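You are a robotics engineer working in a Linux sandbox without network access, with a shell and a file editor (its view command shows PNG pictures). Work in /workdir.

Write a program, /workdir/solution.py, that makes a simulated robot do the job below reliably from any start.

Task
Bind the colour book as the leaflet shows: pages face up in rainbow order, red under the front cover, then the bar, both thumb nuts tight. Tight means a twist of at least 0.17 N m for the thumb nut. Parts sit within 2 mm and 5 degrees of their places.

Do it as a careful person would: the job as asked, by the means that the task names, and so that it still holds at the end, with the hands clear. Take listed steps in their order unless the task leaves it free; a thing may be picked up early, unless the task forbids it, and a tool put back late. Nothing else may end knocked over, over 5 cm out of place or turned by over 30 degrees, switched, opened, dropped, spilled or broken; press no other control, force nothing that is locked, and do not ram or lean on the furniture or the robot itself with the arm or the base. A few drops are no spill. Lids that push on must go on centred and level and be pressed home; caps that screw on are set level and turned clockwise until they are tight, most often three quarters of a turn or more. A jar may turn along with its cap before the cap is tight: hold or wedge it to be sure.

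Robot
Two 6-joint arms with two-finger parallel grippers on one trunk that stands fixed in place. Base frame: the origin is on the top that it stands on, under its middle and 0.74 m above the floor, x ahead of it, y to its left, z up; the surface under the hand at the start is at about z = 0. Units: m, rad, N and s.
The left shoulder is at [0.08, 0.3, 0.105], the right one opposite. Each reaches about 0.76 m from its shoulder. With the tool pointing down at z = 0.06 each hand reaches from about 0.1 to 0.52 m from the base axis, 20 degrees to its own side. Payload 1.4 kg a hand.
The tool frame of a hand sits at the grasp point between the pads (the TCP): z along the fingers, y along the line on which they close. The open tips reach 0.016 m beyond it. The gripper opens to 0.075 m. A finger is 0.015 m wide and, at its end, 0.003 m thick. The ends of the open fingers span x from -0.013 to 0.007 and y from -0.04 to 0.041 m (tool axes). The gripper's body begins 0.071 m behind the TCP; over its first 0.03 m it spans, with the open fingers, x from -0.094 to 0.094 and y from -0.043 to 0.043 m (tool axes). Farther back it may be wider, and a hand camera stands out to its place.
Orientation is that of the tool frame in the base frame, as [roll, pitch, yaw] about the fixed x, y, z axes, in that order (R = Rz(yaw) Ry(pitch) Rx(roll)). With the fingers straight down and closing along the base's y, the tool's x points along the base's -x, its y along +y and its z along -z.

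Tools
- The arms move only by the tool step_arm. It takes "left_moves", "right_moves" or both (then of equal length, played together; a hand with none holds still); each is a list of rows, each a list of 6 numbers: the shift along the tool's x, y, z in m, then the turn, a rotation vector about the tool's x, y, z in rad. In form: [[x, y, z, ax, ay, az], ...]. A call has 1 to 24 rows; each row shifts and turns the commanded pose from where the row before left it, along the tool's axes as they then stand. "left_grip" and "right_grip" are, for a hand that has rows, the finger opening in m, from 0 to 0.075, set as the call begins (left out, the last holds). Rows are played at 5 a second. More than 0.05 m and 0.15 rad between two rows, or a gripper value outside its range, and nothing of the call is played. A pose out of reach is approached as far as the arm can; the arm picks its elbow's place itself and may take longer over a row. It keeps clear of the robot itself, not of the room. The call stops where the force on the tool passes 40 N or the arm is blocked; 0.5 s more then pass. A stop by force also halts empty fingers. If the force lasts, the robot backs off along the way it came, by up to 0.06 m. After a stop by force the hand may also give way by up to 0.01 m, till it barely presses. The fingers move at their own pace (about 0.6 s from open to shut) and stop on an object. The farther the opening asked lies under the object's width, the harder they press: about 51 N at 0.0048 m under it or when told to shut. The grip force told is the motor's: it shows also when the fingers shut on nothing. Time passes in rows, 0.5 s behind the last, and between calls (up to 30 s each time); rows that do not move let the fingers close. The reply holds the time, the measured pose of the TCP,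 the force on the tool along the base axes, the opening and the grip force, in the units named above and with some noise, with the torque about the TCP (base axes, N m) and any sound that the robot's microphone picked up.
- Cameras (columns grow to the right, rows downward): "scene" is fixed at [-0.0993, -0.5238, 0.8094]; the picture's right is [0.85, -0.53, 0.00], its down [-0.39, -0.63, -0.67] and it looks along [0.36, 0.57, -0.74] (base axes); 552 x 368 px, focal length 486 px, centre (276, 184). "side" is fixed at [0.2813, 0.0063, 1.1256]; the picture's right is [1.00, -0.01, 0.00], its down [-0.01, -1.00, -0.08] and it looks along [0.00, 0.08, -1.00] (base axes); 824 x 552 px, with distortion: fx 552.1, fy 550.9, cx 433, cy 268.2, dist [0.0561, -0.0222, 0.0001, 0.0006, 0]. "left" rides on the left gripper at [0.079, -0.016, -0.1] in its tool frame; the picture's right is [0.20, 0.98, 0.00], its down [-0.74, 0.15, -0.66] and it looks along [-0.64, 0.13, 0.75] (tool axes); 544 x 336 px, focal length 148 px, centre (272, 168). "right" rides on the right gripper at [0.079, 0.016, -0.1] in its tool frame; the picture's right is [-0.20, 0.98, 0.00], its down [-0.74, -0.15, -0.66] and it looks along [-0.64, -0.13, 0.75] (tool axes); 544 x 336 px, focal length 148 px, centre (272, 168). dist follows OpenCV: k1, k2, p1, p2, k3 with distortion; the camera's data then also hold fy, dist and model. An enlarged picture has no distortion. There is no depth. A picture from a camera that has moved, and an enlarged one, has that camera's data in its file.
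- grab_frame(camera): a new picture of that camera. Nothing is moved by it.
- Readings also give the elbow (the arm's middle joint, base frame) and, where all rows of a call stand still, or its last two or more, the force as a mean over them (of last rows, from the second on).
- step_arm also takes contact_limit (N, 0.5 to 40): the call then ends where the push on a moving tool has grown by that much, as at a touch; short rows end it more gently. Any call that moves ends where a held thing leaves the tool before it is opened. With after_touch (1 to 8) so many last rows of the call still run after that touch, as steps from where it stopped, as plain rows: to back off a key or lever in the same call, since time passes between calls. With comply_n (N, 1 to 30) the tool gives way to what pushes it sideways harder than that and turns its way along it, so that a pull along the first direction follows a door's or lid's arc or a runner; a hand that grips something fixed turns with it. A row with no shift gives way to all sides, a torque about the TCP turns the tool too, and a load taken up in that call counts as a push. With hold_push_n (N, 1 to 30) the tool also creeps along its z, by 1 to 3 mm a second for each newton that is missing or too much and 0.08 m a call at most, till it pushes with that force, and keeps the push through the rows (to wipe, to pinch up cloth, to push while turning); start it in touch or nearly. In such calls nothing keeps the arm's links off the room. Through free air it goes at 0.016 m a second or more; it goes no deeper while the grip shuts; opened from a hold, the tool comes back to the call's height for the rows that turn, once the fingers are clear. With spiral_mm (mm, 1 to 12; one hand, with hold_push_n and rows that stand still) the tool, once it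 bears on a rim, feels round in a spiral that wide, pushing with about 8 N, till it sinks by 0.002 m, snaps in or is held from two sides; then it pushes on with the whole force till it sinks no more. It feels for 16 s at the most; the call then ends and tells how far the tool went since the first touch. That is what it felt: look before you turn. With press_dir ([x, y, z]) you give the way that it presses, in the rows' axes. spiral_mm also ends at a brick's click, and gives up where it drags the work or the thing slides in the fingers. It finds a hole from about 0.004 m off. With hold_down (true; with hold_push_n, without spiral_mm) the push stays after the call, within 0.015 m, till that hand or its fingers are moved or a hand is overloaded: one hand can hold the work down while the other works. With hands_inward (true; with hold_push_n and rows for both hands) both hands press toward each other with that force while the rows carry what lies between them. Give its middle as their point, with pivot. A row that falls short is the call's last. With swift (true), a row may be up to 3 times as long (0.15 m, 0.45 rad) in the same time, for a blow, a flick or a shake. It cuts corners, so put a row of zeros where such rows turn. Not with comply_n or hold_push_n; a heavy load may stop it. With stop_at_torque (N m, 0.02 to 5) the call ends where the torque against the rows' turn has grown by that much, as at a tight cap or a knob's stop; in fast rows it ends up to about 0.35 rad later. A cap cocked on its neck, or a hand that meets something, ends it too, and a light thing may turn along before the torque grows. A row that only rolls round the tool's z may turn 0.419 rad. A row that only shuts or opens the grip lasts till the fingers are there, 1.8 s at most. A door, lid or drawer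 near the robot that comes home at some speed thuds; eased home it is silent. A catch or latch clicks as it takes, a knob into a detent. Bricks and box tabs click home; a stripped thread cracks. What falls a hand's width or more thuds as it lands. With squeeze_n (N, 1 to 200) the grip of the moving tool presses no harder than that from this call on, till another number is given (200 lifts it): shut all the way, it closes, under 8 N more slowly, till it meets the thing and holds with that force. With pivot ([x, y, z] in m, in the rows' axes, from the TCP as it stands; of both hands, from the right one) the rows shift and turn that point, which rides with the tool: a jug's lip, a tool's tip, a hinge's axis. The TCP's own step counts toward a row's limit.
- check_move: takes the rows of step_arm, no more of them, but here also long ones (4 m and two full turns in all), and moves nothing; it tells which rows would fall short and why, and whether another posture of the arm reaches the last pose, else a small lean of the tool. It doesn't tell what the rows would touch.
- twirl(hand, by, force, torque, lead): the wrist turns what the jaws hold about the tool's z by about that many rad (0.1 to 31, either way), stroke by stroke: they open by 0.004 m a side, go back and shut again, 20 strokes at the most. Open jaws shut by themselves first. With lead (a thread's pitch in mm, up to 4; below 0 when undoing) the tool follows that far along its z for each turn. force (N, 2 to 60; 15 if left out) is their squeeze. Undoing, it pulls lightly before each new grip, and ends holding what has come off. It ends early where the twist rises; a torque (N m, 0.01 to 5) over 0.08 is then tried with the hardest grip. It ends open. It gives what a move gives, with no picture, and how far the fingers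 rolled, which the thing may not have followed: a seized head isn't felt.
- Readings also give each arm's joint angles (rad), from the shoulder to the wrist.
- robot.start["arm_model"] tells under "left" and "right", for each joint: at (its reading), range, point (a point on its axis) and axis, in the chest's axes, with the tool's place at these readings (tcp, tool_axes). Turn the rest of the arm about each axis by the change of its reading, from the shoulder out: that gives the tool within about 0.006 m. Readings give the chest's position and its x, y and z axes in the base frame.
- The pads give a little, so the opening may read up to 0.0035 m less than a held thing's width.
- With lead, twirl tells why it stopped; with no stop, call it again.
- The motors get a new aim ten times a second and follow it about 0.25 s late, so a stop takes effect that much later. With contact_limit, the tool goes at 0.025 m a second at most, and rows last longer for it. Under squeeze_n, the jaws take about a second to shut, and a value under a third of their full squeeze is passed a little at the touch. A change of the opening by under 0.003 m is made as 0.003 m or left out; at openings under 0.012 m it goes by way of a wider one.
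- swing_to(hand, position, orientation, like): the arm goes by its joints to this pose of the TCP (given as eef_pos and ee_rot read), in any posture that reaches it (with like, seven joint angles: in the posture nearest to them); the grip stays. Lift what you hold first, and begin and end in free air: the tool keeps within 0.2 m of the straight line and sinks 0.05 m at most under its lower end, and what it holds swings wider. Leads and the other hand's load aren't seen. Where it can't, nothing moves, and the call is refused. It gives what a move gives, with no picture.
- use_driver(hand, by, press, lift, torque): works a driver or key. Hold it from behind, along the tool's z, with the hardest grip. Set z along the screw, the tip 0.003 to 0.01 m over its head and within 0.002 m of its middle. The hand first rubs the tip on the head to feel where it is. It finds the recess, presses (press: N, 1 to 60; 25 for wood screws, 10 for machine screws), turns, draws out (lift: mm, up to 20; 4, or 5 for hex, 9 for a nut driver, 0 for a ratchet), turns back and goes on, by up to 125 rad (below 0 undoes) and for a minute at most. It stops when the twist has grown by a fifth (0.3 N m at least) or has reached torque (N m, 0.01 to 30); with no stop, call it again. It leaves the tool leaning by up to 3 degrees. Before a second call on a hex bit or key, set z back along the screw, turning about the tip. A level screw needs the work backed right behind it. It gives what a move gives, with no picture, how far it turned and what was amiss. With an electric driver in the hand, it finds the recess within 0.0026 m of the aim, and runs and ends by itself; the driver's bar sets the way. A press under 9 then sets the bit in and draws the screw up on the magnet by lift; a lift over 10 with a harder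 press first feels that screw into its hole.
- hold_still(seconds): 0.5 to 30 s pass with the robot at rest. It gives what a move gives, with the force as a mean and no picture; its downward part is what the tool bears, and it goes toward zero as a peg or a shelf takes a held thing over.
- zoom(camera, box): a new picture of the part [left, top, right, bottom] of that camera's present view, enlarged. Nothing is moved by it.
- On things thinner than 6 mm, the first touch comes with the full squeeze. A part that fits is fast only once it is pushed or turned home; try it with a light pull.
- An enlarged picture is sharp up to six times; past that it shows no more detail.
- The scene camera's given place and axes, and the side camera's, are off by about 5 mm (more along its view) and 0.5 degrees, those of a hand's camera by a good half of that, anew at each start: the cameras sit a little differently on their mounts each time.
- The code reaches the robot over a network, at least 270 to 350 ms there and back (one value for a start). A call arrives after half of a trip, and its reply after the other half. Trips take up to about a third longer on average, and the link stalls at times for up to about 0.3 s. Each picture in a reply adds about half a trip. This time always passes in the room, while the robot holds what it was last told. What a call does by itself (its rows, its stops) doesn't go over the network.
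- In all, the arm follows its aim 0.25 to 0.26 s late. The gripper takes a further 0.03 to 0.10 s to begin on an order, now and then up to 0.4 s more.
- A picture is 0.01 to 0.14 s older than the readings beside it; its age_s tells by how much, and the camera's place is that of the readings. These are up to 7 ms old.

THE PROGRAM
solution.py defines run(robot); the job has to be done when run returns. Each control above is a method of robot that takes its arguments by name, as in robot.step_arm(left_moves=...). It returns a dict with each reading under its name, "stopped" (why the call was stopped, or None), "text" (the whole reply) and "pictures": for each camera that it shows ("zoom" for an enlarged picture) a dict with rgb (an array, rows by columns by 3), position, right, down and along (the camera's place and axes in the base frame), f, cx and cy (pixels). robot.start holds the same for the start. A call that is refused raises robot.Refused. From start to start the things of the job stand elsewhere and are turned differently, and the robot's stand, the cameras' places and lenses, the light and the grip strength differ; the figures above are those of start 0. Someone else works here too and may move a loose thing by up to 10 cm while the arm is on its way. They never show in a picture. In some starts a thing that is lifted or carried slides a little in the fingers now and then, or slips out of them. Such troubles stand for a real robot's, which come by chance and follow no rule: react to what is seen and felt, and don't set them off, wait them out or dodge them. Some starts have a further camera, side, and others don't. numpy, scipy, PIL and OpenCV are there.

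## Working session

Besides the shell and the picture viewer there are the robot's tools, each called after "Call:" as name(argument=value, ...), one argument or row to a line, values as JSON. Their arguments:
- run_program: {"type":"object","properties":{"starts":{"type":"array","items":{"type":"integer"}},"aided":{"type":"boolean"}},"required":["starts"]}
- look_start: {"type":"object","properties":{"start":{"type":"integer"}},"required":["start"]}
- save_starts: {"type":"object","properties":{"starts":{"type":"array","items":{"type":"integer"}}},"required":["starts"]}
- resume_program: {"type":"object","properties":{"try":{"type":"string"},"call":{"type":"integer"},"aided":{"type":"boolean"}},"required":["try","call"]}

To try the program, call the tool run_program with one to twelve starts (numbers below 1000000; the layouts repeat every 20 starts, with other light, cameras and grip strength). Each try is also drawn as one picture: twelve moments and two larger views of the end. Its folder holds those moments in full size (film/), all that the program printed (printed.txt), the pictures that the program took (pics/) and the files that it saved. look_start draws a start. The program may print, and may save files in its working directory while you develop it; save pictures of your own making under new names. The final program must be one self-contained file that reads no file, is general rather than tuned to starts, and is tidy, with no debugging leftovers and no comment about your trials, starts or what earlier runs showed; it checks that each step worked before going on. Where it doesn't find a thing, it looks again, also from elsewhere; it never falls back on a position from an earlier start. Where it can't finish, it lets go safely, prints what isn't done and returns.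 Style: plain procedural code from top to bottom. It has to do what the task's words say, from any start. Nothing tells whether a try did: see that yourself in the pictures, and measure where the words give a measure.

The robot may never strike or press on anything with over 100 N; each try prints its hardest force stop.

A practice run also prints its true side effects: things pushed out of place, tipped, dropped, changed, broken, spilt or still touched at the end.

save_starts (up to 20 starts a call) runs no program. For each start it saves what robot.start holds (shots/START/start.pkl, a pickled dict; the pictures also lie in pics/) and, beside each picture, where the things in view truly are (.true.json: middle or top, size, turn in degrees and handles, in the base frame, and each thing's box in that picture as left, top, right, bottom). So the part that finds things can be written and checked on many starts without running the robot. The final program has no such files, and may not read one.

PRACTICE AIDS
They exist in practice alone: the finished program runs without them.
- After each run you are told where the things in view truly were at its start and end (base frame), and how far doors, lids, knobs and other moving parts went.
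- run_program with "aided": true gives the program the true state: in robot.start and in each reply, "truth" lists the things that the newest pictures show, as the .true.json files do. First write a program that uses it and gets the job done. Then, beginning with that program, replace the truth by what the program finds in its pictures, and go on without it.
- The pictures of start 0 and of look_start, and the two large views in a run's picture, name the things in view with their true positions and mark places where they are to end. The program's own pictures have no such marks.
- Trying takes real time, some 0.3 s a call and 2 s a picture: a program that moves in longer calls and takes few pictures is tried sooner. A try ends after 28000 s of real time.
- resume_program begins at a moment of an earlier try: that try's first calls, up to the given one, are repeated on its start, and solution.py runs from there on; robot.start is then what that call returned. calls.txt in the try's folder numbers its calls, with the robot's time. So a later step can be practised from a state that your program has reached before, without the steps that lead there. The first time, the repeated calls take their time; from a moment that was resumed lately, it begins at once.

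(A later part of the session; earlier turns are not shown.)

```bash
cd /workdir && cat dev/vis.py
```

```text
# ---------------------------------------------------------------- outlines
# A part's frame sits in the middle of its top face: x along it, y toward its holes, z up.
# An outline is an array of rows: a point, the edge's direction there, the number of the edge.

def line(a, b, number, step=3 * MM):
    a, b = np.array(a, float), np.array(b, float)
    n = max(2, int(norm(b - a) / step))
    t = (np.arange(n)[:, None] + 0.5) / n
    return np.c_[a + t * (b - a), np.tile((b - a) / norm(b - a), (n, 1)), np.full(n, number)]


def arc(centre, radius, number, n=14, middle=0.0, span=2 * np.pi):
    a = middle + span * ((np.arange(n) + 0.5) / n - 0.5)
    c, s, z = np.cos(a), np.sin(a), np.zeros(n)
    return np.c_[np.c_[c, s, z] * radius + centre, -s, c, z, z + number]


def kind_of(name):
    return name if name in SIZE else name.split()[-1]


def symmetries(kind):
    """The turns that leave a part as it is."""
    n = {'bar': 2, 'nut': NUT_FLATS}.get(kind, 1)
    return [level([0, 0, 0], 2 * np.pi * i / n) for i in range(n)]


def holes(kind):
    if kind == 'nut':
        return np.zeros((1, 3))
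    y = 0.0 if kind == 'bar' else HOLE_Y
    return np.array([[-HOLE_X, y, 0], [HOLE_X, y, 0]])


def nut_outline(eye):
    """The edges of a nut: 0 and 1 the near and far rim of its wheel, 2 its flanks, 4 its bore and 6 its boss."""
    _, width, height = SIZE['nut']
    from_top = eye[2] > -NUT_WHEEL / 2
    near, far = (0, -NUT_WHEEL) if from_top else (-NUT_WHEEL, 0)
    corners, down = arc([0, 0, near], width / 2, 0, NUT_FLATS, np.pi / 2)[:, :3], [0, 0, far - near]
    edges = [arc([0, 0, 0 if from_top else -height], BORE_RADIUS, 4, 12)]
    for a, b in zip(corners, np.roll(corners, -1, axis=0)):
        edges.append(line(a, b, 0, 1.8 * MM))
        if (eye - (a + b) / 2)[:2] @ (a + b)[:2] > 0.2 * norm(eye[:2]) * width:
            edges.append(line(a + down, b + down, 1, 1.8 * MM))
    across = np.cross([0, 0, 1], eye) / (norm(eye[:2]) + 1e-9) * 0.495 * width
    if norm(eye[:2]) > 0.5 * abs(eye[2]):
        edges += [line(across * side, across * side - [0, 0, NUT_WHEEL], 2, 2 * MM) for side in (-1, 1)]
    if not from_top:
        edges += [arc([0, 0, -z], BOSS_RADIUS, 6, 9, np.arctan2(eye[1], eye[0]), 2.4) for z in (NUT_WHEEL, height)]
    return np.vstack(edges)


def outline(kind, eye):
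    """The edges of a part as seen from a point in its frame."""
    if kind == 'nut':
        return nut_outline(eye)
    length, width, height = SIZE[kind]
    corners = np.array([[-1, -1], [1, -1], [1, 1], [-1, 1], [-1, -1]]) * [length / 2, width / 2]
    edges = []
    for i in range(4):
        a, b = corners[i], corners[i + 1]
        z = -height if (b - a)[1] * (eye[0] - a[0]) > (b - a)[0] * (eye[1] - a[1]) else 0
        edges.append(line([*a, z], [*b, z], i, (2 if i % 2 else 4) * MM))
    if kind != 'back cover':
        edges += [arc(centre, HOLE_RADIUS, 4 + i) for i, centre in enumerate(holes(kind))]
    return np.vstack(edges)


def post_outline(eye, length):
    """The edges of some length of the posts' tips, as seen from a point in the back cover's frame."""
    edges = []
    for i, foot in enumerate(holes('back cover')):
        tip = foot + [0, 0, POST_LENGTH]
        to_eye = eye - tip
        across = np.cross([0, 0, 1], to_eye) / norm(to_eye[:2]) * POST_RADIUS
        shoulder, away = tip - [0, 0, CHAMFER], np.arctan2(-to_eye[1], -to_eye[0])
        edges.append(arc(tip, TIP_RADIUS, 10 + i, 20))
        steep = (POST_RADIUS - TIP_RADIUS) * to_eye[2] / (CHAMFER * norm(to_eye[:2]))
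        hidden = np.arccos(min(1.0, steep))
        edges += [arc(shoulder, POST_RADIUS, 12 + i, 8 if hidden < 0.8 else 2, away + side * (hidden + np.pi / 2) / 2,
                      np.pi / 2 - hidden) for side in (-1, 1)]
        edges += [line(shoulder + across * side, tip + across * side - [0, 0, length], 14 + i, 0.9 * MM)
                  for side in (-1, 1) if length > 2 * CHAMFER]
    return np.vstack(edges)


def solid_of(kind, T):
    length, width, height = SIZE[kind]
    if kind == 'nut':
        rim = arc([0, 0, 0], width / 2, 0, 16)[:, :2]
    else:
        rim = [(x * length / 2, y * width / 2) for x in (-1, 1) for y in (-1, 1)]
    return apply(T, [[x, y, z] for x, y in rim for z in (0, -height)])


def finger_outline(width):
    corners = FINGER + [0, width / 2, 0]
    return [corners * [1, side, 1] for side in (-1, 1)]


# ---------------------------------------------------------------- pictures

def camera_of(picture):
    U, _, V = np.linalg.svd(np.c_[picture['right'], picture['down'], picture['along']])
    return pose(U @ V, picture['position'])


def project(view, X):
    P = apply(inv(view['camera']), X)
    return P[..., :2] / np.maximum(P[..., 2:], 0.005) * view['f'] + view['centre']


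def sample(image, uv):
    flat = uv.reshape(-1, uv.shape[-2], 2).astype(np.float32).clip(-9999, 9999)
    out = cv2.remap(image, flat, None, cv2.INTER_LINEAR)
    return out.reshape(uv.shape[:-1] + image.shape[2:])


def make_view(picture, camera, tool=None, width=0.0):
    """A picture with the pose of its camera, and the part of it that the gripper leaves clear."""
    rgb = np.asarray(picture['rgb'], np.float32)
    view = dict(rgb=rgb, camera=camera, tool=tool, f=picture['f'], fields={},
                centre=np.array([picture['cx'], picture['cy']]) - 0.5)
    view['image'] = cv2.GaussianBlur(rgb @ OPPONENT, (0, 0), 0.7)
    view['clear'] = np.pad(np.ones(np.subtract(rgb.shape[:2], 4), np.float32), 2)
    return view if tool is None else without(view, [apply(tool, solid) for solid in finger_outline(width) + [PALM]])


def without(view, solids, margin=3):
    """The same view, less what some convex solids hide."""
    hidden = np.zeros(view['clear'].shape, np.uint8)
    for solid in solids:
        corners = project(view, solid).clip(-9999, 9999).round().astype(np.int32)
        cv2.fillPoly(hidden, [cv2.convexHull(corners)], 1)
    hidden = cv2.dilate(hidden, np.ones((2 * margin + 1, 2 * margin + 1)))
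    return dict(view, clear=view['clear'] * (1 - hidden), fields={})


def through_hole(view, kind, T, hole):
    """The same view, less all that doesn't show through one hole of a part."""
    clear = view['clear']
    for z in (0, -SIZE[kind][2]):
        rim = project(view, apply(T, arc(holes(kind)[hole] + [0, 0, z], HOLE_RADIUS - 0.3 * MM, 0, 24)[:, :3]))
        clear = clear * cv2.fillPoly(np.zeros_like(clear), [rim.round().astype(np.int32)], 1)
    return dict(view, clear=clear, fields={})


def edge_field(image):
    """Thin edges as vectors of doubled angle, of length 1 where the edge is plain to see."""
    gx, gy = cv2.Sobel(image, -1, 1, 0) / 8, cv2.Sobel(image, -1, 0, 1) / 8
    z = ((gx + 1j * gy) ** 2).sum(2)
    g, angle = np.sqrt(np.abs(z)), np.angle(z) / 2
    grid = np.dstack(np.meshgrid(np.arange(g.shape[1]), np.arange(g.shape[0])))
    normal = np.dstack([np.cos(angle), np.sin(angle)])
    ridge = (g >= sample(g, grid + normal)) & (g >= sample(g, grid - normal))
    strength = ridge * g ** 2 / (g ** 2 + FAINT_EDGE ** 2)
    return (np.dstack([np.cos(2 * angle), np.sin(2 * angle)]) * strength[..., None]).astype(np.float32)


def blurred_field(view, blur):
    fields = view['fields']
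    if 0 not in fields:
        fields[0] = edge_field(view['image']) * view['clear'][..., None]
    if blur not in fields:
        fields[blur] = cv2.GaussianBlur(fields[0], (0, 0), blur) * (blur * 2.5)
    return fields[blur]


def normals_at(view, X, along):
    uv = project(view, X)
    t = project(view, X + along * 1e-4) - uv
    return uv, t[..., ::-1] * [-1, 1] / (norm(t, axis=-1, keepdims=True) + 1e-12)


def match(view, edges, T, offsets, blur):
    """How well an outline lies on the picture's edges at each of many offsets from a pose."""
    R = Rotation.from_rotvec(offsets[:, 3:]).as_matrix() @ T[:3, :3]
    X = edges[:, :3] @ R.transpose(0, 2, 1) + (T[:3, 3] + offsets[:, :3])[:, None]
    uv, n = normals_at(view, X, edges[:, 3:6] @ R.transpose(0, 2, 1))
    z = sample(blurred_field(view, blur), uv)
    fit = z[..., 0] * (n[..., 0] ** 2 - n[..., 1] ** 2) + z[..., 1] * 2 * n[..., 0] * n[..., 1]
    return (fit.clip(-0.2, 1) + 0.3 * (1 - sample(view['clear'], uv))).mean(1)


def eye_in(view, T):
    return apply(inv(T), view['camera'][:3, 3])


def pixel_size(view, T):
    return apply(inv(view['camera']), T[:3, 3])[2] / view['f']


def search(view, edges, T, spread):
    """A random search, from coarse to fine, for the pose near T that fits an outline best."""
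    rng = np.random.default_rng(0)
    spread = np.asarray(spread, float)
    reach = max(spread[:3].max(), spread[3:].max() * np.abs(edges[:, :3]).max() / 2) / pixel_size(view, T)
    offsets = rng.normal(size=(1200, 6)) * spread
    offsets[0] = 0
    for step in range(9):
        blur = min((1, 1.5, 2, 3, 4, 6), key=lambda b: abs(b - reach * 0.4 * 0.7 ** step))
        score = match(view, edges, T, offsets, blur) - 0.003 * ((offsets / (spread + 1e-9)) ** 2).sum(1)
        best = offsets[np.argsort(-score)[:30]]
        noise = (best[rng.integers(30, size=300)] - best[rng.integers(30, size=300)]) * 0.4
        noise += rng.normal(size=(300, 6)) * spread * 0.3 * 0.7 ** step
        offsets = np.vstack([best, best[rng.integers(30, size=300)] + noise])
    return moved(T, offsets[0])


def edge_hits(view, edges, T, reach):
    """For each point of an outline: its pixel, its normal, how far off the edge is, and how sure that is."""
    uv, n = normals_at(view, apply(T, edges[:, :3]), edges[:, 3:6] @ T[:3, :3].T)
    s = np.arange(-reach - 0.75, reach + 0.76, 0.25)
    across = uv[:, None] + n[:, None] * s[:, None]
    along = n[:, None, ::-1] * [-0.7, 0.7]
    profile = sum(sample(view['image'], across + k * along) for k in (-1, 0, 1)) / 3
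    g = norm(profile[:, 4:] - profile[:, :-4], axis=2)
    g, s = (g[:, :-2] + 2 * g[:, 1:-1] + g[:, 2:]) / 4, s[3:-3]
    peaks = (g[:, 1:-1] >= g[:, :-2]) & (g[:, 1:-1] >= g[:, 2:])
    k = (peaks * g[:, 1:-1] * np.exp(-0.5 * (s[1:-1] / reach * 1.5) ** 2)).argmax(1)
    rows = np.arange(len(g))
    a, b, c = g[rows, k], g[rows, k + 1], g[rows, k + 2]
    offset = s[k + 1] + 0.125 * ((a - c) / (a - 2 * b + c - 1e-6)).clip(-1, 1)
    clear = sample(view['clear'], uv) > 0.99
    return uv, n, offset, clear * peaks[rows, k] * b ** 2 / (b ** 2 + FAINT_EDGE ** 2), clear


def refine(view, edges, T, prior, spread, reaches=(3, 2, 2, 1.5)):
    """Fits an outline to a fraction of a pixel."""
    stiffness = np.diag(1 / (np.asarray(spread) + 1e-7) ** 2)
    for reach in reaches:
        uv, n, offset, weight, clear = edge_hits(view, edges, T, reach)
        J = np.array([((project(view, apply(moved(T, d), edges[:, :3])) - uv) * n).sum(1) / 1e-5
                      for d in np.eye(6) * 1e-5]).T
        d = np.zeros(6)
        for _ in range(5):
            w = weight / (1 + ((J @ d - offset) / (reach / 4)) ** 2) / EDGE_NOISE ** 2
            information = J.T @ (J * w[:, None])
            d = np.linalg.solve(information + stiffness, J.T @ (w * offset) + stiffness @ gap(prior, T))
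        T = moved(T, d)
    return dict(pose=T, information=information, numbers=edges[:, 6], clear=clear,
                hits=weight * (np.abs(J @ d - offset) < 1.0))


def support(fit, *numbers, least=5):
    """The share of some edges that was found, of what was in view; None if too little was in view."""
    chosen = np.isin(fit['numbers'], numbers) & fit['clear']
    return float(fit['hits'][chosen].mean()) if chosen.sum() >= least else None
```

```bash
cd /workdir && cat dev/arm.py dev/seek.py
```

```text
# ---------------------------------------------------------------- the arms
# An arm's errors are its joints' offsets, their play, a shift and turn of its base, and one of its camera.
# 'way' tells for each joint which way it last moved, since both play and friction depend on that.

def make_arm(robot, hand):
    start = robot.start
    model, chest = start['arm_model'][hand], np.array(start['chest position'])
    axes = np.array(model['axis'])[JOINTS]
    U, _, V = np.linalg.svd(np.array(model['tool_axes']).T)
    arm = dict(robot=robot, hand=hand, side=1 if hand == 'left' else -1, zero=np.array(model['at'])[JOINTS],
               axes=axes / norm(axes, axis=1)[:, None], points=np.array(model['point'])[JOINTS] + chest,
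               limits=np.array(model['range'])[JOINTS].T, tip=pose(U @ V, model['tcp'] + chest),
               errors=ERROR_MEAN.copy(), way=np.zeros(6), lag=FRICTION.copy(), sightings=[], marks=[], load=None,
               twists=[WRIST_FRICTION])
    take_reading(arm, start)
    lose_aim(arm)
    arm['given mount'] = arm['mount'] = inv(arm['read']) @ camera_of(start['pictures'][hand])
    return arm


def forward(arm, q):
    """The tool's pose at these joint angles, and its Jacobian."""
    T, axes, points = np.eye(4), [], []
    for axis, point, angle in zip(arm['axes'], arm['points'], q - arm['zero']):
        axes.append(T[:3, :3] @ axis)
        points.append(apply(T, point))
        R = turn(axis * angle)
        T = T @ pose(R, point - R @ point)
    T = T @ arm['tip']
    return T, np.c_[np.cross(axes, T[:3, 3] - points), axes].T


def inverse(arm, T, q):
    """The joint angles near q for a pose, or None."""
    for _ in range(25):
        here, J = forward(arm, q)
        miss = gap(T, here)
        if np.abs(miss).max() < 1e-6:
            return q
        step = np.linalg.solve(J.T @ J + 1e-6 * np.eye(6), J.T @ miss)
        q = q + step * min(1, 0.4 / np.abs(step).max())
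    return None


def tool_of(arm, q=None, way=0):
    """Where the tool truly is, now or at other joint readings."""
    q, way = (arm['q'], arm['way']) if q is None else (q, way)
    offset, play, base, _ = arm['errors'].reshape(4, 6)
    return moved(np.eye(4), base) @ forward(arm, q + offset + play * way)[0]


def slack(arm, q):
    return -1.0 if q is None else min((q - arm['limits'][0]).min(), (arm['limits'][1] - q).min())


def joints_for(arm, T, near=None):
    """The joint readings, play aside, that truly bring the tool to a pose; None if it is out of reach."""
    if near is None:
        near, bearing = arm['zero'].copy(), bearing_of(arm, T)
        near[[0, 5]] = np.array([bearing, wrap(yaw_of(T @ HALF_TURN) - bearing)]) * np.sign(arm['axes'][[0, 5], 2])
    offset, _, base, _ = arm['errors'].reshape(4, 6)
    q = inverse(arm, inv(moved(np.eye(4), base)) @ T, near + offset)
    return None if q is None or slack(arm, q - offset) < 0.03 else q - offset


def bearing_of(arm, T):
    x, y, _ = T[:3, 3] - arm['points'][0]
    return np.arctan2(y, x)


def reach_to(arm, point):
    """How far out a point lies from the nearer shoulder."""
    return norm(point[:2] - arm['points'][0, :2] * [[1, 1], [1, -1]], axis=1).min()


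def room_at(arm, *poses):
    """How far the joints stay from their stops at some poses and at travel height over them."""
    return min(slack(arm, joints_for(arm, P)) for T in poses for P in (T, raised(T)))


def raised(T):
    return shift(z=max(0, TRAVEL_HEIGHT - T[2, 3])) @ T


def pointing_down(lean=0.0):
    """The tool's axes over a level part, its fingers leaning along the part's length."""
    return pose(np.diag([-1.0, 1.0, -1.0]) @ turn([0, -lean, 0]))


def take_reading(arm, reply):
    hand = arm['hand']
    arm['read'] = pose(Rotation.from_euler('xyz', reply[hand + '_ee_rot']).as_matrix(), reply[hand + '_eef_pos'])
    rough = np.array(reply[hand + '_joint angles'])[JOINTS]
    fine = inverse(arm, arm['read'], rough)
    arm['q'], arm['width'] = rough if fine is None else fine, reply[hand + '_width']
    arm['twist'], arm['reply'] = reply[hand + '_ft_torque'][2], reply


def lose_aim(arm):
    """After a stop the robot's own aim is known only roughly, until it is set anew."""
    arm['aim'], arm['aims'], arm['aim known'] = arm['read'], arm['q'], False


def set_aim(arm):
    rotation = Rotation.from_matrix(arm['read'][:3, :3]).as_euler('xyz')
    arm['aim'], arm['aims'] = arm['read'], arm['q']
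    try:
        take_reading(arm, arm['robot'].swing_to(hand=arm['hand'], position=arm['aim'][:3, 3].tolist(),
                                                orientation=rotation.tolist()))
        arm['aim known'] = True
    except arm['robot'].Refused:
        pass


def command(arm, aims, rest=1, **options):
    """Leads the arm's aim through these joint angles. Tells whether it got through without a stop.

    The robot ignores very small changes of its aim. So the last aim is left and taken up again, within the elbow's
    friction, where that moves nothing.
    """
    rows = []
    if aims and rest:
        aims = aims + [aims[-1] - np.eye(6)[2] * np.copysign(0.01, arm['way'][2]), aims[-1]]
    for q in aims:
        start, d = arm['aim'], gap(forward(arm, q)[0], arm['aim'])
        n = int(max(norm(d[:3]) / 0.048, norm(d[3:]) / 0.145)) + 1
        for i in range(1, n + 1):
            row = gap(inv(arm['aim']) @ moved(start, d * i / n), np.eye(4)).round(4)
            arm['aim'], arm['aims'] = arm['aim'] @ moved(np.eye(4), row), q
            rows.append(row.tolist())
    rows += [[0.0] * 6] * rest
    for i in range(0, len(rows), 24):
        reply = arm['robot'].step_arm(**{arm['hand'] + '_moves': rows[i:i + 24]}, **options)
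        take_reading(arm, reply)
        if reply['stopped']:
            take_reading(arm['other'], reply)
            lose_aim(arm['other'])
            lose_aim(arm)
            return False
    return True


def lead(arm, way):
    """How far friction holds each joint behind its aim when it moves one way or the other."""
    return arm['lag'].mean(0) + way * (arm['lag'][1] - arm['lag'][0]) / 2


def follow(arm, path, learn=True, push=0.0, **options):
    """Goes along joint angles, aiming ahead of each by as much as friction and play hold that joint back.

    With a push, it aims farther by as much as the joints give when the tool presses down with that force.
    """
    play, way, run, aims = arm['errors'][6:12], arm['way'], np.zeros(6), []
    anchor = arm['q'] + play * way
    for q in path:
        moving = np.abs(q - anchor) > 0.002
        now = np.where(moving, np.sign(q - anchor), way)
        run = run * (now == way) + moving * np.abs(q - anchor)
        way, anchor = now, np.where(moving, q, anchor)
        aims.append(q - play * way + lead(arm, way * (run > 0)) - push * forward(arm, q)[1][2] / STIFFNESS)
    arm['way'] = way
    through = command(arm, aims, **options)
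    if learn and through and arm['aim known']:
        joints = np.flatnonzero(run > 0.015)
        sides = (way > 0).astype(int)[joints]
        arm['lag'][sides, joints] += 0.3 * (aims[-1] - arm['q'] - lead(arm, way))[joints].clip(-0.008, 0.008)
    return through


def straight(arm, q, T, step):
    """The joint angles on a straight line from q to a true pose, as far as the arm reaches."""
    path, here = [q], tool_of(arm, q)
    d = gap(T, here)
    n = max(2, int(max(norm(d[:3]) / step, norm(d[3:]) / 0.13)) + 1)
    for i in range(1, n + 1):
        q = joints_for(arm, moved(here, d * i / n), path[-1])
        path.append(path[-1] if q is None else q)
    return path[1:]


def move(arm, *poses, step=0.02, **options):
    path = [arm['q'] + arm['errors'][6:12] * arm['way']]
    for T in poses:
        path += straight(arm, path[-1], T, step)
    return follow(arm, path[1:], **options)


def rise(arm):
    """Draws the tool up to travel height. There the aim is set anew, since it drifts off its record during work."""
    here = tool_of(arm)
    low = here[2, 3] < TRAVEL_HEIGHT - 0.012
    if low and not move(arm, raised(here), learn=False):
        return False
    if low or not arm['aim known']:
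        set_aim(arm)
    return True


def travel(arm, T, *further, **options):
    """Takes the tool over everything on the table to a pose, then on in straight lines. Tells whether it arrived."""
    goal = joints_for(arm, raised(T))
    if goal is None or not rise(arm):
        return False
    start, heights = arm['q'], (tool_of(arm)[2, 3], raised(T)[2, 3])
    n = max(2, int(max(np.abs(goal - start).max() / 0.11, abs(goal - start)[[0, 5]].sum() / 0.18)) + 1)
    path = []
    for share in np.arange(1, n + 1) / n:
        q = start + share * (goal - start)
        on_way = tool_of(arm, q)
        on_way[2, 3] = np.interp(share, (0, 1), heights)
        even = joints_for(arm, on_way, q)
        path.append(q if even is None else even)
    for pose_after in ((T,) if T[2, 3] < TRAVEL_HEIGHT else ()) + further:
        path += straight(arm, path[-1], pose_after, 0.015)
    arrived = follow(arm, path, **options) and norm(gap(tool_of(arm), tool_of(arm, path[-1]))[:3]) < 0.02
    if not arrived:
        lose_aim(arm)
    return arrived


def edge_of_friction(arm, way):
    """An aim at which the joints are just short of moving some way, and those with no way are at rest."""
    return arm['q'] + lead(arm, way) - way * FRICTION_MARGIN


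def lower_shoulder(arm, depth, pushes=1):
    """Lowers the tool by the shoulder alone, the other joints staying stuck. Pushes on a little if it falls short."""
    shoulder, lever = np.eye(6)[1], -forward(arm, arm['q'])[1][2, 1]
    start, goal = arm['q'] + lead(arm, shoulder), arm['q'][1] + depth / lever
    arm['way'] = np.where(shoulder, 1.0, arm['way'])
    through = command(arm, [start + shoulder * depth / lever * share for share in (0, 0.35, 0.7, 1)])
    for _ in range(pushes):
        short = goal - arm['q'][1]
        if through and short * lever > 1.2 * MM:
            through = command(arm, [arm['aims'] + shoulder * min(short, 0.01)])
    return through


def grip(arm, width, rest=3, **options):
    return command(arm, [], rest, **{arm['hand'] + '_grip': float(width)}, **options)


def viewpoint(arm, reach, bearing, heading):
    bearing, heading = arm['side'] * bearing * DEG, arm['side'] * heading * DEG
    x, y = arm['points'][0, :2] + reach * np.array([np.cos(bearing), np.sin(bearing)])
    return level([x, y, 0.12], heading) @ pointing_down(0.1)


def park(arm):
    """Takes the arm out of the way. Its aim is set anew before it next travels."""
    home = viewpoint(arm, 0.26, 25, 25)
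    if norm(gap(tool_of(arm), home)[:3]) > 0.03:
        travel(arm, home, rest=0)
    lose_aim(arm)


def make_way(arms, arm):
    for other in arms:
        if other is not arm:
            park(other)


# ---------------------------------------------------------------- the hands' cameras

def mount_of(arm):
    return moved(np.eye(4), arm['errors'][18:]) @ arm['mount']


def camera_at(arm):
    return (tool_of(arm) @ mount_of(arm))[:3, 3]


def look(arm, points=None, border=10):
    """A picture from the hand: the whole view, or enlarged round some points."""
    robot, hand = arm['robot'], arm['hand']
    if points is None:
        picture = robot.grab_frame(camera=hand)['pictures'][hand]
    else:
        whole = robot.start['pictures'][hand]
        size = np.array(whole['rgb'].shape[1::-1])
        lens = dict(camera=tool_of(arm) @ mount_of(arm), f=whole['f'], centre=[whole['cx'], whole['cy']])
        uv = project(lens, points).clip(0, size)
        share = np.clip(((np.ptp(uv, axis=0) + 2 * border) / size).max(), 1 / 6, 1)
        corner = np.clip((uv.min(0) + uv.max(0) - share * size) / 2, 0, size * (1 - share))
        box = np.r_[corner, corner + share * size].round().astype(int).tolist()
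        picture = robot.zoom(camera=hand, box=box)['pictures']['zoom']
    q = inverse(arm, camera_of(picture) @ inv(arm['given mount']), arm['q'])
    arm['q'] = arm['q'] if q is None else q
    tool = tool_of(arm)
    return dict(make_view(picture, tool @ mount_of(arm), tool, arm['width']), q=arm['q'], way=arm['way'])


def past_load(arm, view):
    """A view less what the part in the hand hides."""
    load = arm['load']
    return view if load is None else without(view, [solid_of(load['kind'], view['tool'] @ load['pose'])], 2)


def finger_edges(width, eye):
    edges = []
    for corners in finger_outline(width):
        inner_seen = (eye[1] - corners[3, 1]) * corners[3, 1] < 0
        for i, (n, a, b) in enumerate(FINGER_EDGES[:5 if inner_seen else 3]):
            d = corners[i + 1] - corners[i]
            edges += [np.r_[corners[i] + t * d, d / norm(d), 0] for t in np.linspace(a, b, n)]
    return np.array(edges)


def calibrate_mount(arm):
    """Finds from the fingers' outline where the camera sits on the hand."""
    view = look(arm, apply(tool_of(arm), [[0, -0.075, -0.02], [0, 0.075, -0.02], [0, 0, 0.02], [-0.03, 0, -0.02]]), 6)
    view['clear'][2:-2, 2:-2] = 1
    tool, spread = view['tool'], [3 * MM] * 3 + [0] * 3
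    edges = finger_edges(arm['width'], eye_in(view, tool))
    fit = refine(view, edges, search(view, edges, tool, spread), tool, spread)
    if support(fit, 0) < 0.75:
        return False
    arm['mount'] = inv(fit['pose']) @ tool @ arm['mount']
    return True


def carried(a, b):
    """Turns a shift and turn at point a into the same motion at point b."""
    A = np.eye(6)
    A[:3, 3:] = np.cross(np.eye(3), b - a).T
    return A


def calibrate(arm, rounds=5):
    """Finds the arm's errors that make all sightings of level, resting parts agree."""
    n = 24 + 3 * len(arm['marks'])
    for _ in range(rounds):
        stiffness = np.r_[ERROR_SPREAD ** -2, np.ones(n - 24)]
        H, b = np.diag(stiffness), -stiffness * np.r_[arm['errors'] - ERROR_MEAN, np.zeros(n - 24)]
        offset, play, base, _ = arm['errors'].reshape(4, 6)
        for sighting in arm['sightings']:
            q, way, k = sighting['q'], sighting['way'], sighting['mark']
            tool, J, mark = tool_of(arm, q, way), forward(arm, q + offset)[1], arm['marks'][k]['pose']
            A = np.zeros((6, n))
            A[:, :24] = np.c_[J, J * way, carried(np.zeros(3), tool[:3, 3]), np.kron(np.eye(2), tool[:3, :3])]
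            tie = 1 / ((4 * MM) ** 2 * len(arm['sightings']))
            H += tie * A[:3].T @ A[:3]
            b -= tie * A[:3].T @ (tool - forward(arm, q)[0])[:3, 3]
            A = carried(tool[:3, 3], mark[:3, 3]) @ A
            A[[0, 1, 5], 24 + 3 * k + np.arange(3)] = -1
            miss = gap(tool @ mount_of(arm) @ sighting['seen'], mark)
            W = sighting['weight'] / (1 + miss @ sighting['weight'] @ miss / 20)
            H += A.T @ W @ A
            b -= A.T @ W @ miss
        step = np.linalg.solve(H, b)
        arm['errors'] = arm['errors'] + step[:24]
        for mark, (x, y, yaw) in zip(arm['marks'], step[24:].reshape(-1, 3)):
            mark['pose'] = moved(mark['pose'], np.array([x, y, 0, 0, 0, yaw]))


def note_sighting(arm, fit):
    """Keeps a sighting of a part that lies where it was laid out, as a mark for the calibration."""
    kind, T, view = fit['kind'], fit['pose'], fit['view']
    same = [k for k, mark in enumerate(arm['marks']) if mark['kind'] == kind and distance(mark['pose'], T) < 0.022]
    if not same:
        height = LAID_OUT_ON[kind] + SIZE[kind][2]
        arm['marks'].append(dict(kind=kind, pose=level([*T[:2, 3], height], yaw_of(T)), colours=[]))
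    k = same[0] if same else len(arm['marks']) - 1
    arm['marks'][k]['colours'].append(fit['colour'])
    if abs(wrap(yaw_of(T) - yaw_of(arm['marks'][k]['pose']))) > np.pi / 2:
        T = T @ HALF_TURN
    floor = np.diag([0.3 * MM, 0.3 * MM, 0.4 * MM, 0.004, 0.004, 1e3 if kind == 'nut' else 0.001]) ** 2
    arm['sightings'].append(dict(q=view['q'], way=view['way'], mark=k, seen=inv(view['camera']) @ T,
                                 weight=inv(inv(fit['information'] + np.eye(6)) + floor)))


# ---------------------------------------------------------------- keeping track of things
# The world holds where each loose part was last seen, the pose of the back cover as 'book', and what is on it.

def inspect(arm, kind, guess, spread=NEAR):
    """A close look at a part that lies near a guessed pose."""
    return measure(past_load(arm, look(arm, solid_of(kind, guess), 12)), kind, guess, spread)


def inspect_fallen(arm, point):
    """A close look at a nut that lies near a point, any way up."""
    return measure_fallen(past_load(arm, look(arm, arc(point, 0.03, 0)[:, :3])), point)


def wheel_of(nut):
    return apply(nut, [0, 0, -NUT_WHEEL / 2])


def stack_height(world):
    return sum(SIZE[kind_of(name)][2] for name in world['stack'])


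def seat(book, kind, height, post=0):
    """The pose of a part that sits on the posts, its underside at some height over the back cover."""
    x, y, _ = holes('back cover')[post] - holes(kind)[post * (kind != 'nut')]
    return book @ shift(x, y, height + SIZE[kind][2])


def tips_of(book):
    return apply(book, holes('back cover') + [0, 0, POST_LENGTH])


def top_of(world):
    """The kind of the book's top layer, and its pose on the back cover."""
    kind = kind_of(world['stack'][-1]) if world['stack'] else 'back cover'
    return kind, seat(np.eye(4), kind, stack_height(world) - SIZE[kind][2])


def measure_top(arm, world, book, spread):
    """A close look at the book's top layer, past the nuts that are on it."""
    kind, top = top_of(world)
    view = past_load(arm, look(arm, np.vstack([solid_of(kind, book @ top), tips_of(book)]), 12))
    nuts = [solid_of('nut', seat(book, 'nut', stack_height(world) + 0.004, post)) for post in world['nuts on']]
    return measure(without(view, nuts), kind, book @ top, spread, turnable=False)


def inspect_book(arm, world, book, spread=NEAR):
    """A close look at the book: fits its top layer, then its bare posts. Gives both fits, or None."""
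    top = measure_top(arm, world, book, spread)
    if not sound(top, 0.4, 0.65):
        return None
    bare = [post for post in (0, 1) if post not in world['nuts on']]
    guess = levelled(top['pose']) @ inv(top_of(world)[1])
    if not bare:
        return top, dict(pose=guess)
    posts = measure_posts(top['view'], guess, np.array([MM, MM, 0.7 * MM, 0.006, 0.006, 0.01]), bare)
    return (top, posts) if min(posts['found'][post] for post in bare) > 0.4 else None


def upright(book):
    """The back cover's pose, made level without moving the posts' tips."""
    return level(tips_of(book).mean(0), yaw_of(book)) @ shift(0, -HOLE_Y, -POST_LENGTH)


def note_book(world, book):
    """Enters where the book stands and how it is turned. Its height stays, since only a touch tells that well."""
    world['book'] = level([*upright(book)[:2, 3], world['book height']], yaw_of(book))


def covers(kind, T, point):
    return (np.abs(apply(inv(T), point)[:2]) < np.array(SIZE[kind][:2]) / 2 + 0.004).all()


def has_colour(fit, world, name, doubt=0.0):
    """Whether no sheet that can still be seen matches a fit's colour better than the named one, but for a doubt."""
    gaps = {sheet: min(colour_gap(fit['colour'], known[sheet]) for known in (world['colours'], HUE_AND_SATURATION))
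            for sheet in world['colours'] if sheet == name or sheet not in world['stack'][:-1]}
    return gaps[name] <= min(gaps.values()) + doubt


def scan(arm, world, kinds):
    """The parts of some kinds that show from where the hand is, each confirmed in a close look."""
    view, found = past_load(arm, look(arm)), []
    for kind in kinds:
        height = SIZE['back cover'][2] + stack_height(world) if kind == 'book' else 0.012
        shape = 'page' if kind == 'book' else kind
        for guess in candidates(view, shape, height, 9 if shape == 'page' else 5):
            if any(covers(fit['kind'], fit['pose'], guess[:3, 3]) for fit in found):
                continue
            rough = measure(view, shape, guess, ROUGH)
            if not sound(rough, 0.15, 0.5):
                continue
            if kind == 'book' or (kind == 'page' and not world['stack'] and navy(rough['colour'])):
                for way_round in (np.eye(4), HALF_TURN):
                    book = rough['pose'] @ way_round @ shift(z=-stack_height(world))
                    fits = inspect_book(arm, world, book, ROUGH)
                    if fits:
                        found.append(dict(fits[0], book=fits[1]['pose']))
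                        break
                if fits or kind == 'book':
                    continue
            if rim_and_bore(rough) < 1.1 if kind == 'nut' else rough['holes'] < 0.03:
                continue
            fit = inspect(arm, kind, rough['pose'], ROUGH)
            if kind == 'page' and has_colour(fit, world, 'front cover'):
                fit = measure(fit['view'], 'front cover', fit['pose'], NEAR)
            if genuine(fit):
                found.append(fit)
    return found


def scan_for_nuts(arm, world):
    """The nuts that show from where the hand is, on the table or on the book, whichever way up they lie."""
    view = past_load(arm, look(arm))
    points = [guess[:3, 3] for guess in candidates(view, 'nut', 0.012, 8)]
    if 'book' in world:
        points += [guess[:3, 3] for guess in candidates(view, 'nut', 0.04, 8)
                   if covers('back cover', world['book'], guess[:3, 3])]
    for point in points:
        if reach_to(arm, point) < FULL_REACH:
            fit = inspect_fallen(arm, point)
            if genuine(fit) and brass_share(fit) > 0.7 and wheel_of(fit['pose'])[2] > 0:
                yield fit


def rim_and_bore(fit):
    return np.mean(fit['sides']) + (support(fit, 4) or 0)


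def genuine(fit):
    """Whether a fit shows a part of the kit, and not some other outline."""
    if fit['kind'] == 'nut':
        return sound(fit) and rim_and_bore(fit) > 1.35 and 15 < fit['colour'][0] < 70
    return sound(fit) and fit['holes'] > 0.08 and (support(fit, 4, 5) or 0) > 0.45


def survey(arm, world):
    """Looks over the arm's side of the table, and calibrates the arm by what it sees."""
    mounted = False
    for place in VIEWPOINTS[:SURVEYED]:
        if travel(arm, viewpoint(arm, *place)):
            mounted = mounted or calibrate_mount(arm)
            for fit in scan(arm, world, ('page', 'bar', 'nut')):
                note_sighting(arm, fit)
            calibrate(arm)
    park(arm)


def name_marks(arms, world):
    """Enters what the surveys found in the world, and tells the pages apart by their colours."""
    marks = []
    for mark in sorted((mark for arm in arms for mark in arm['marks']), key=lambda mark: -len(mark['colours'])):
        if all(distance(mark['pose'], other['pose']) > 0.03 for other in marks):
            marks.append(mark)
    for kind, names in (('back cover', ['book']), ('bar', ['bar']), ('nut', NUTS)):
        world.update(zip(names, (mark['pose'] for mark in marks if mark['kind'] == kind)))
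    world['last seen'].update({name: world[NUTS[0]] for name in NUTS if NUTS[0] in world})
    sheets = [mark for mark in marks if mark['kind'] in ('page', 'front cover')]
    world['boards'] = [mark['pose'] for mark in sheets]
    if sheets:
        costs = np.array([[np.median([colour_gap(colour, reference) for colour in mark['colours']])
                           for reference in HUE_AND_SATURATION.values()] for mark in sheets])
        for row, column in zip(*linear_sum_assignment(costs ** 2)):
            name, seen = list(HUE_AND_SATURATION)[column], sheets[row]['colours']
            world[name] = sheets[row]['pose']
            world['colours'][name] = min(seen, key=lambda one: sum(colour_gap(one, other) for other in seen))


def is_part(fit, world, name, doubt=0.0):
    """Whether a fit shows the loose part of that name."""
    if kind_of(name) in ('bar', 'nut'):
        taken = tips_of(world['book'])[world['nuts on']] if world['nuts on'] else []
        return all(norm(tip - fit['pose'][:3, 3]) > 0.03 for tip in taken)
    return 'book' not in fit and has_colour(fit, world, name, doubt)


def strike(world, name, last):
    """Marks a thing as lost, and notes where to look for it first."""
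    world.pop(name, None)
    world['last seen'][name] = last


def find(arms, world, name):
    """Looks for a part or the book, first round where it last was. Enters it in the world if it is found."""
    kind = 'book' if name == 'book' else 'page' if name == 'front cover' else kind_of(name)
    places = [(arm, viewpoint(arm, *place)) for place in VIEWPOINTS for arm in arms]
    if name in world['last seen']:
        places.sort(key=lambda place: distance(place[1], world['last seen'][name]))
    for arm, T in places:
        make_way(arms, arm)
        if not travel(arm, T):
            continue
        for fit in scan_for_nuts(arm, world) if kind == 'nut' else scan(arm, world, [kind]):
            if reach_to(arm, fit['pose'][:3, 3]) < FULL_REACH and (name == 'book' or is_part(fit, world, name)):
                if name == 'book':
                    note_book(world, fit['book'])
                else:
                    world[name] = resting(fit['pose'])
                return True
    return False


def resting(T):
    return levelled(T) if tilt_of(T) < 3.5 * DEG else T
```

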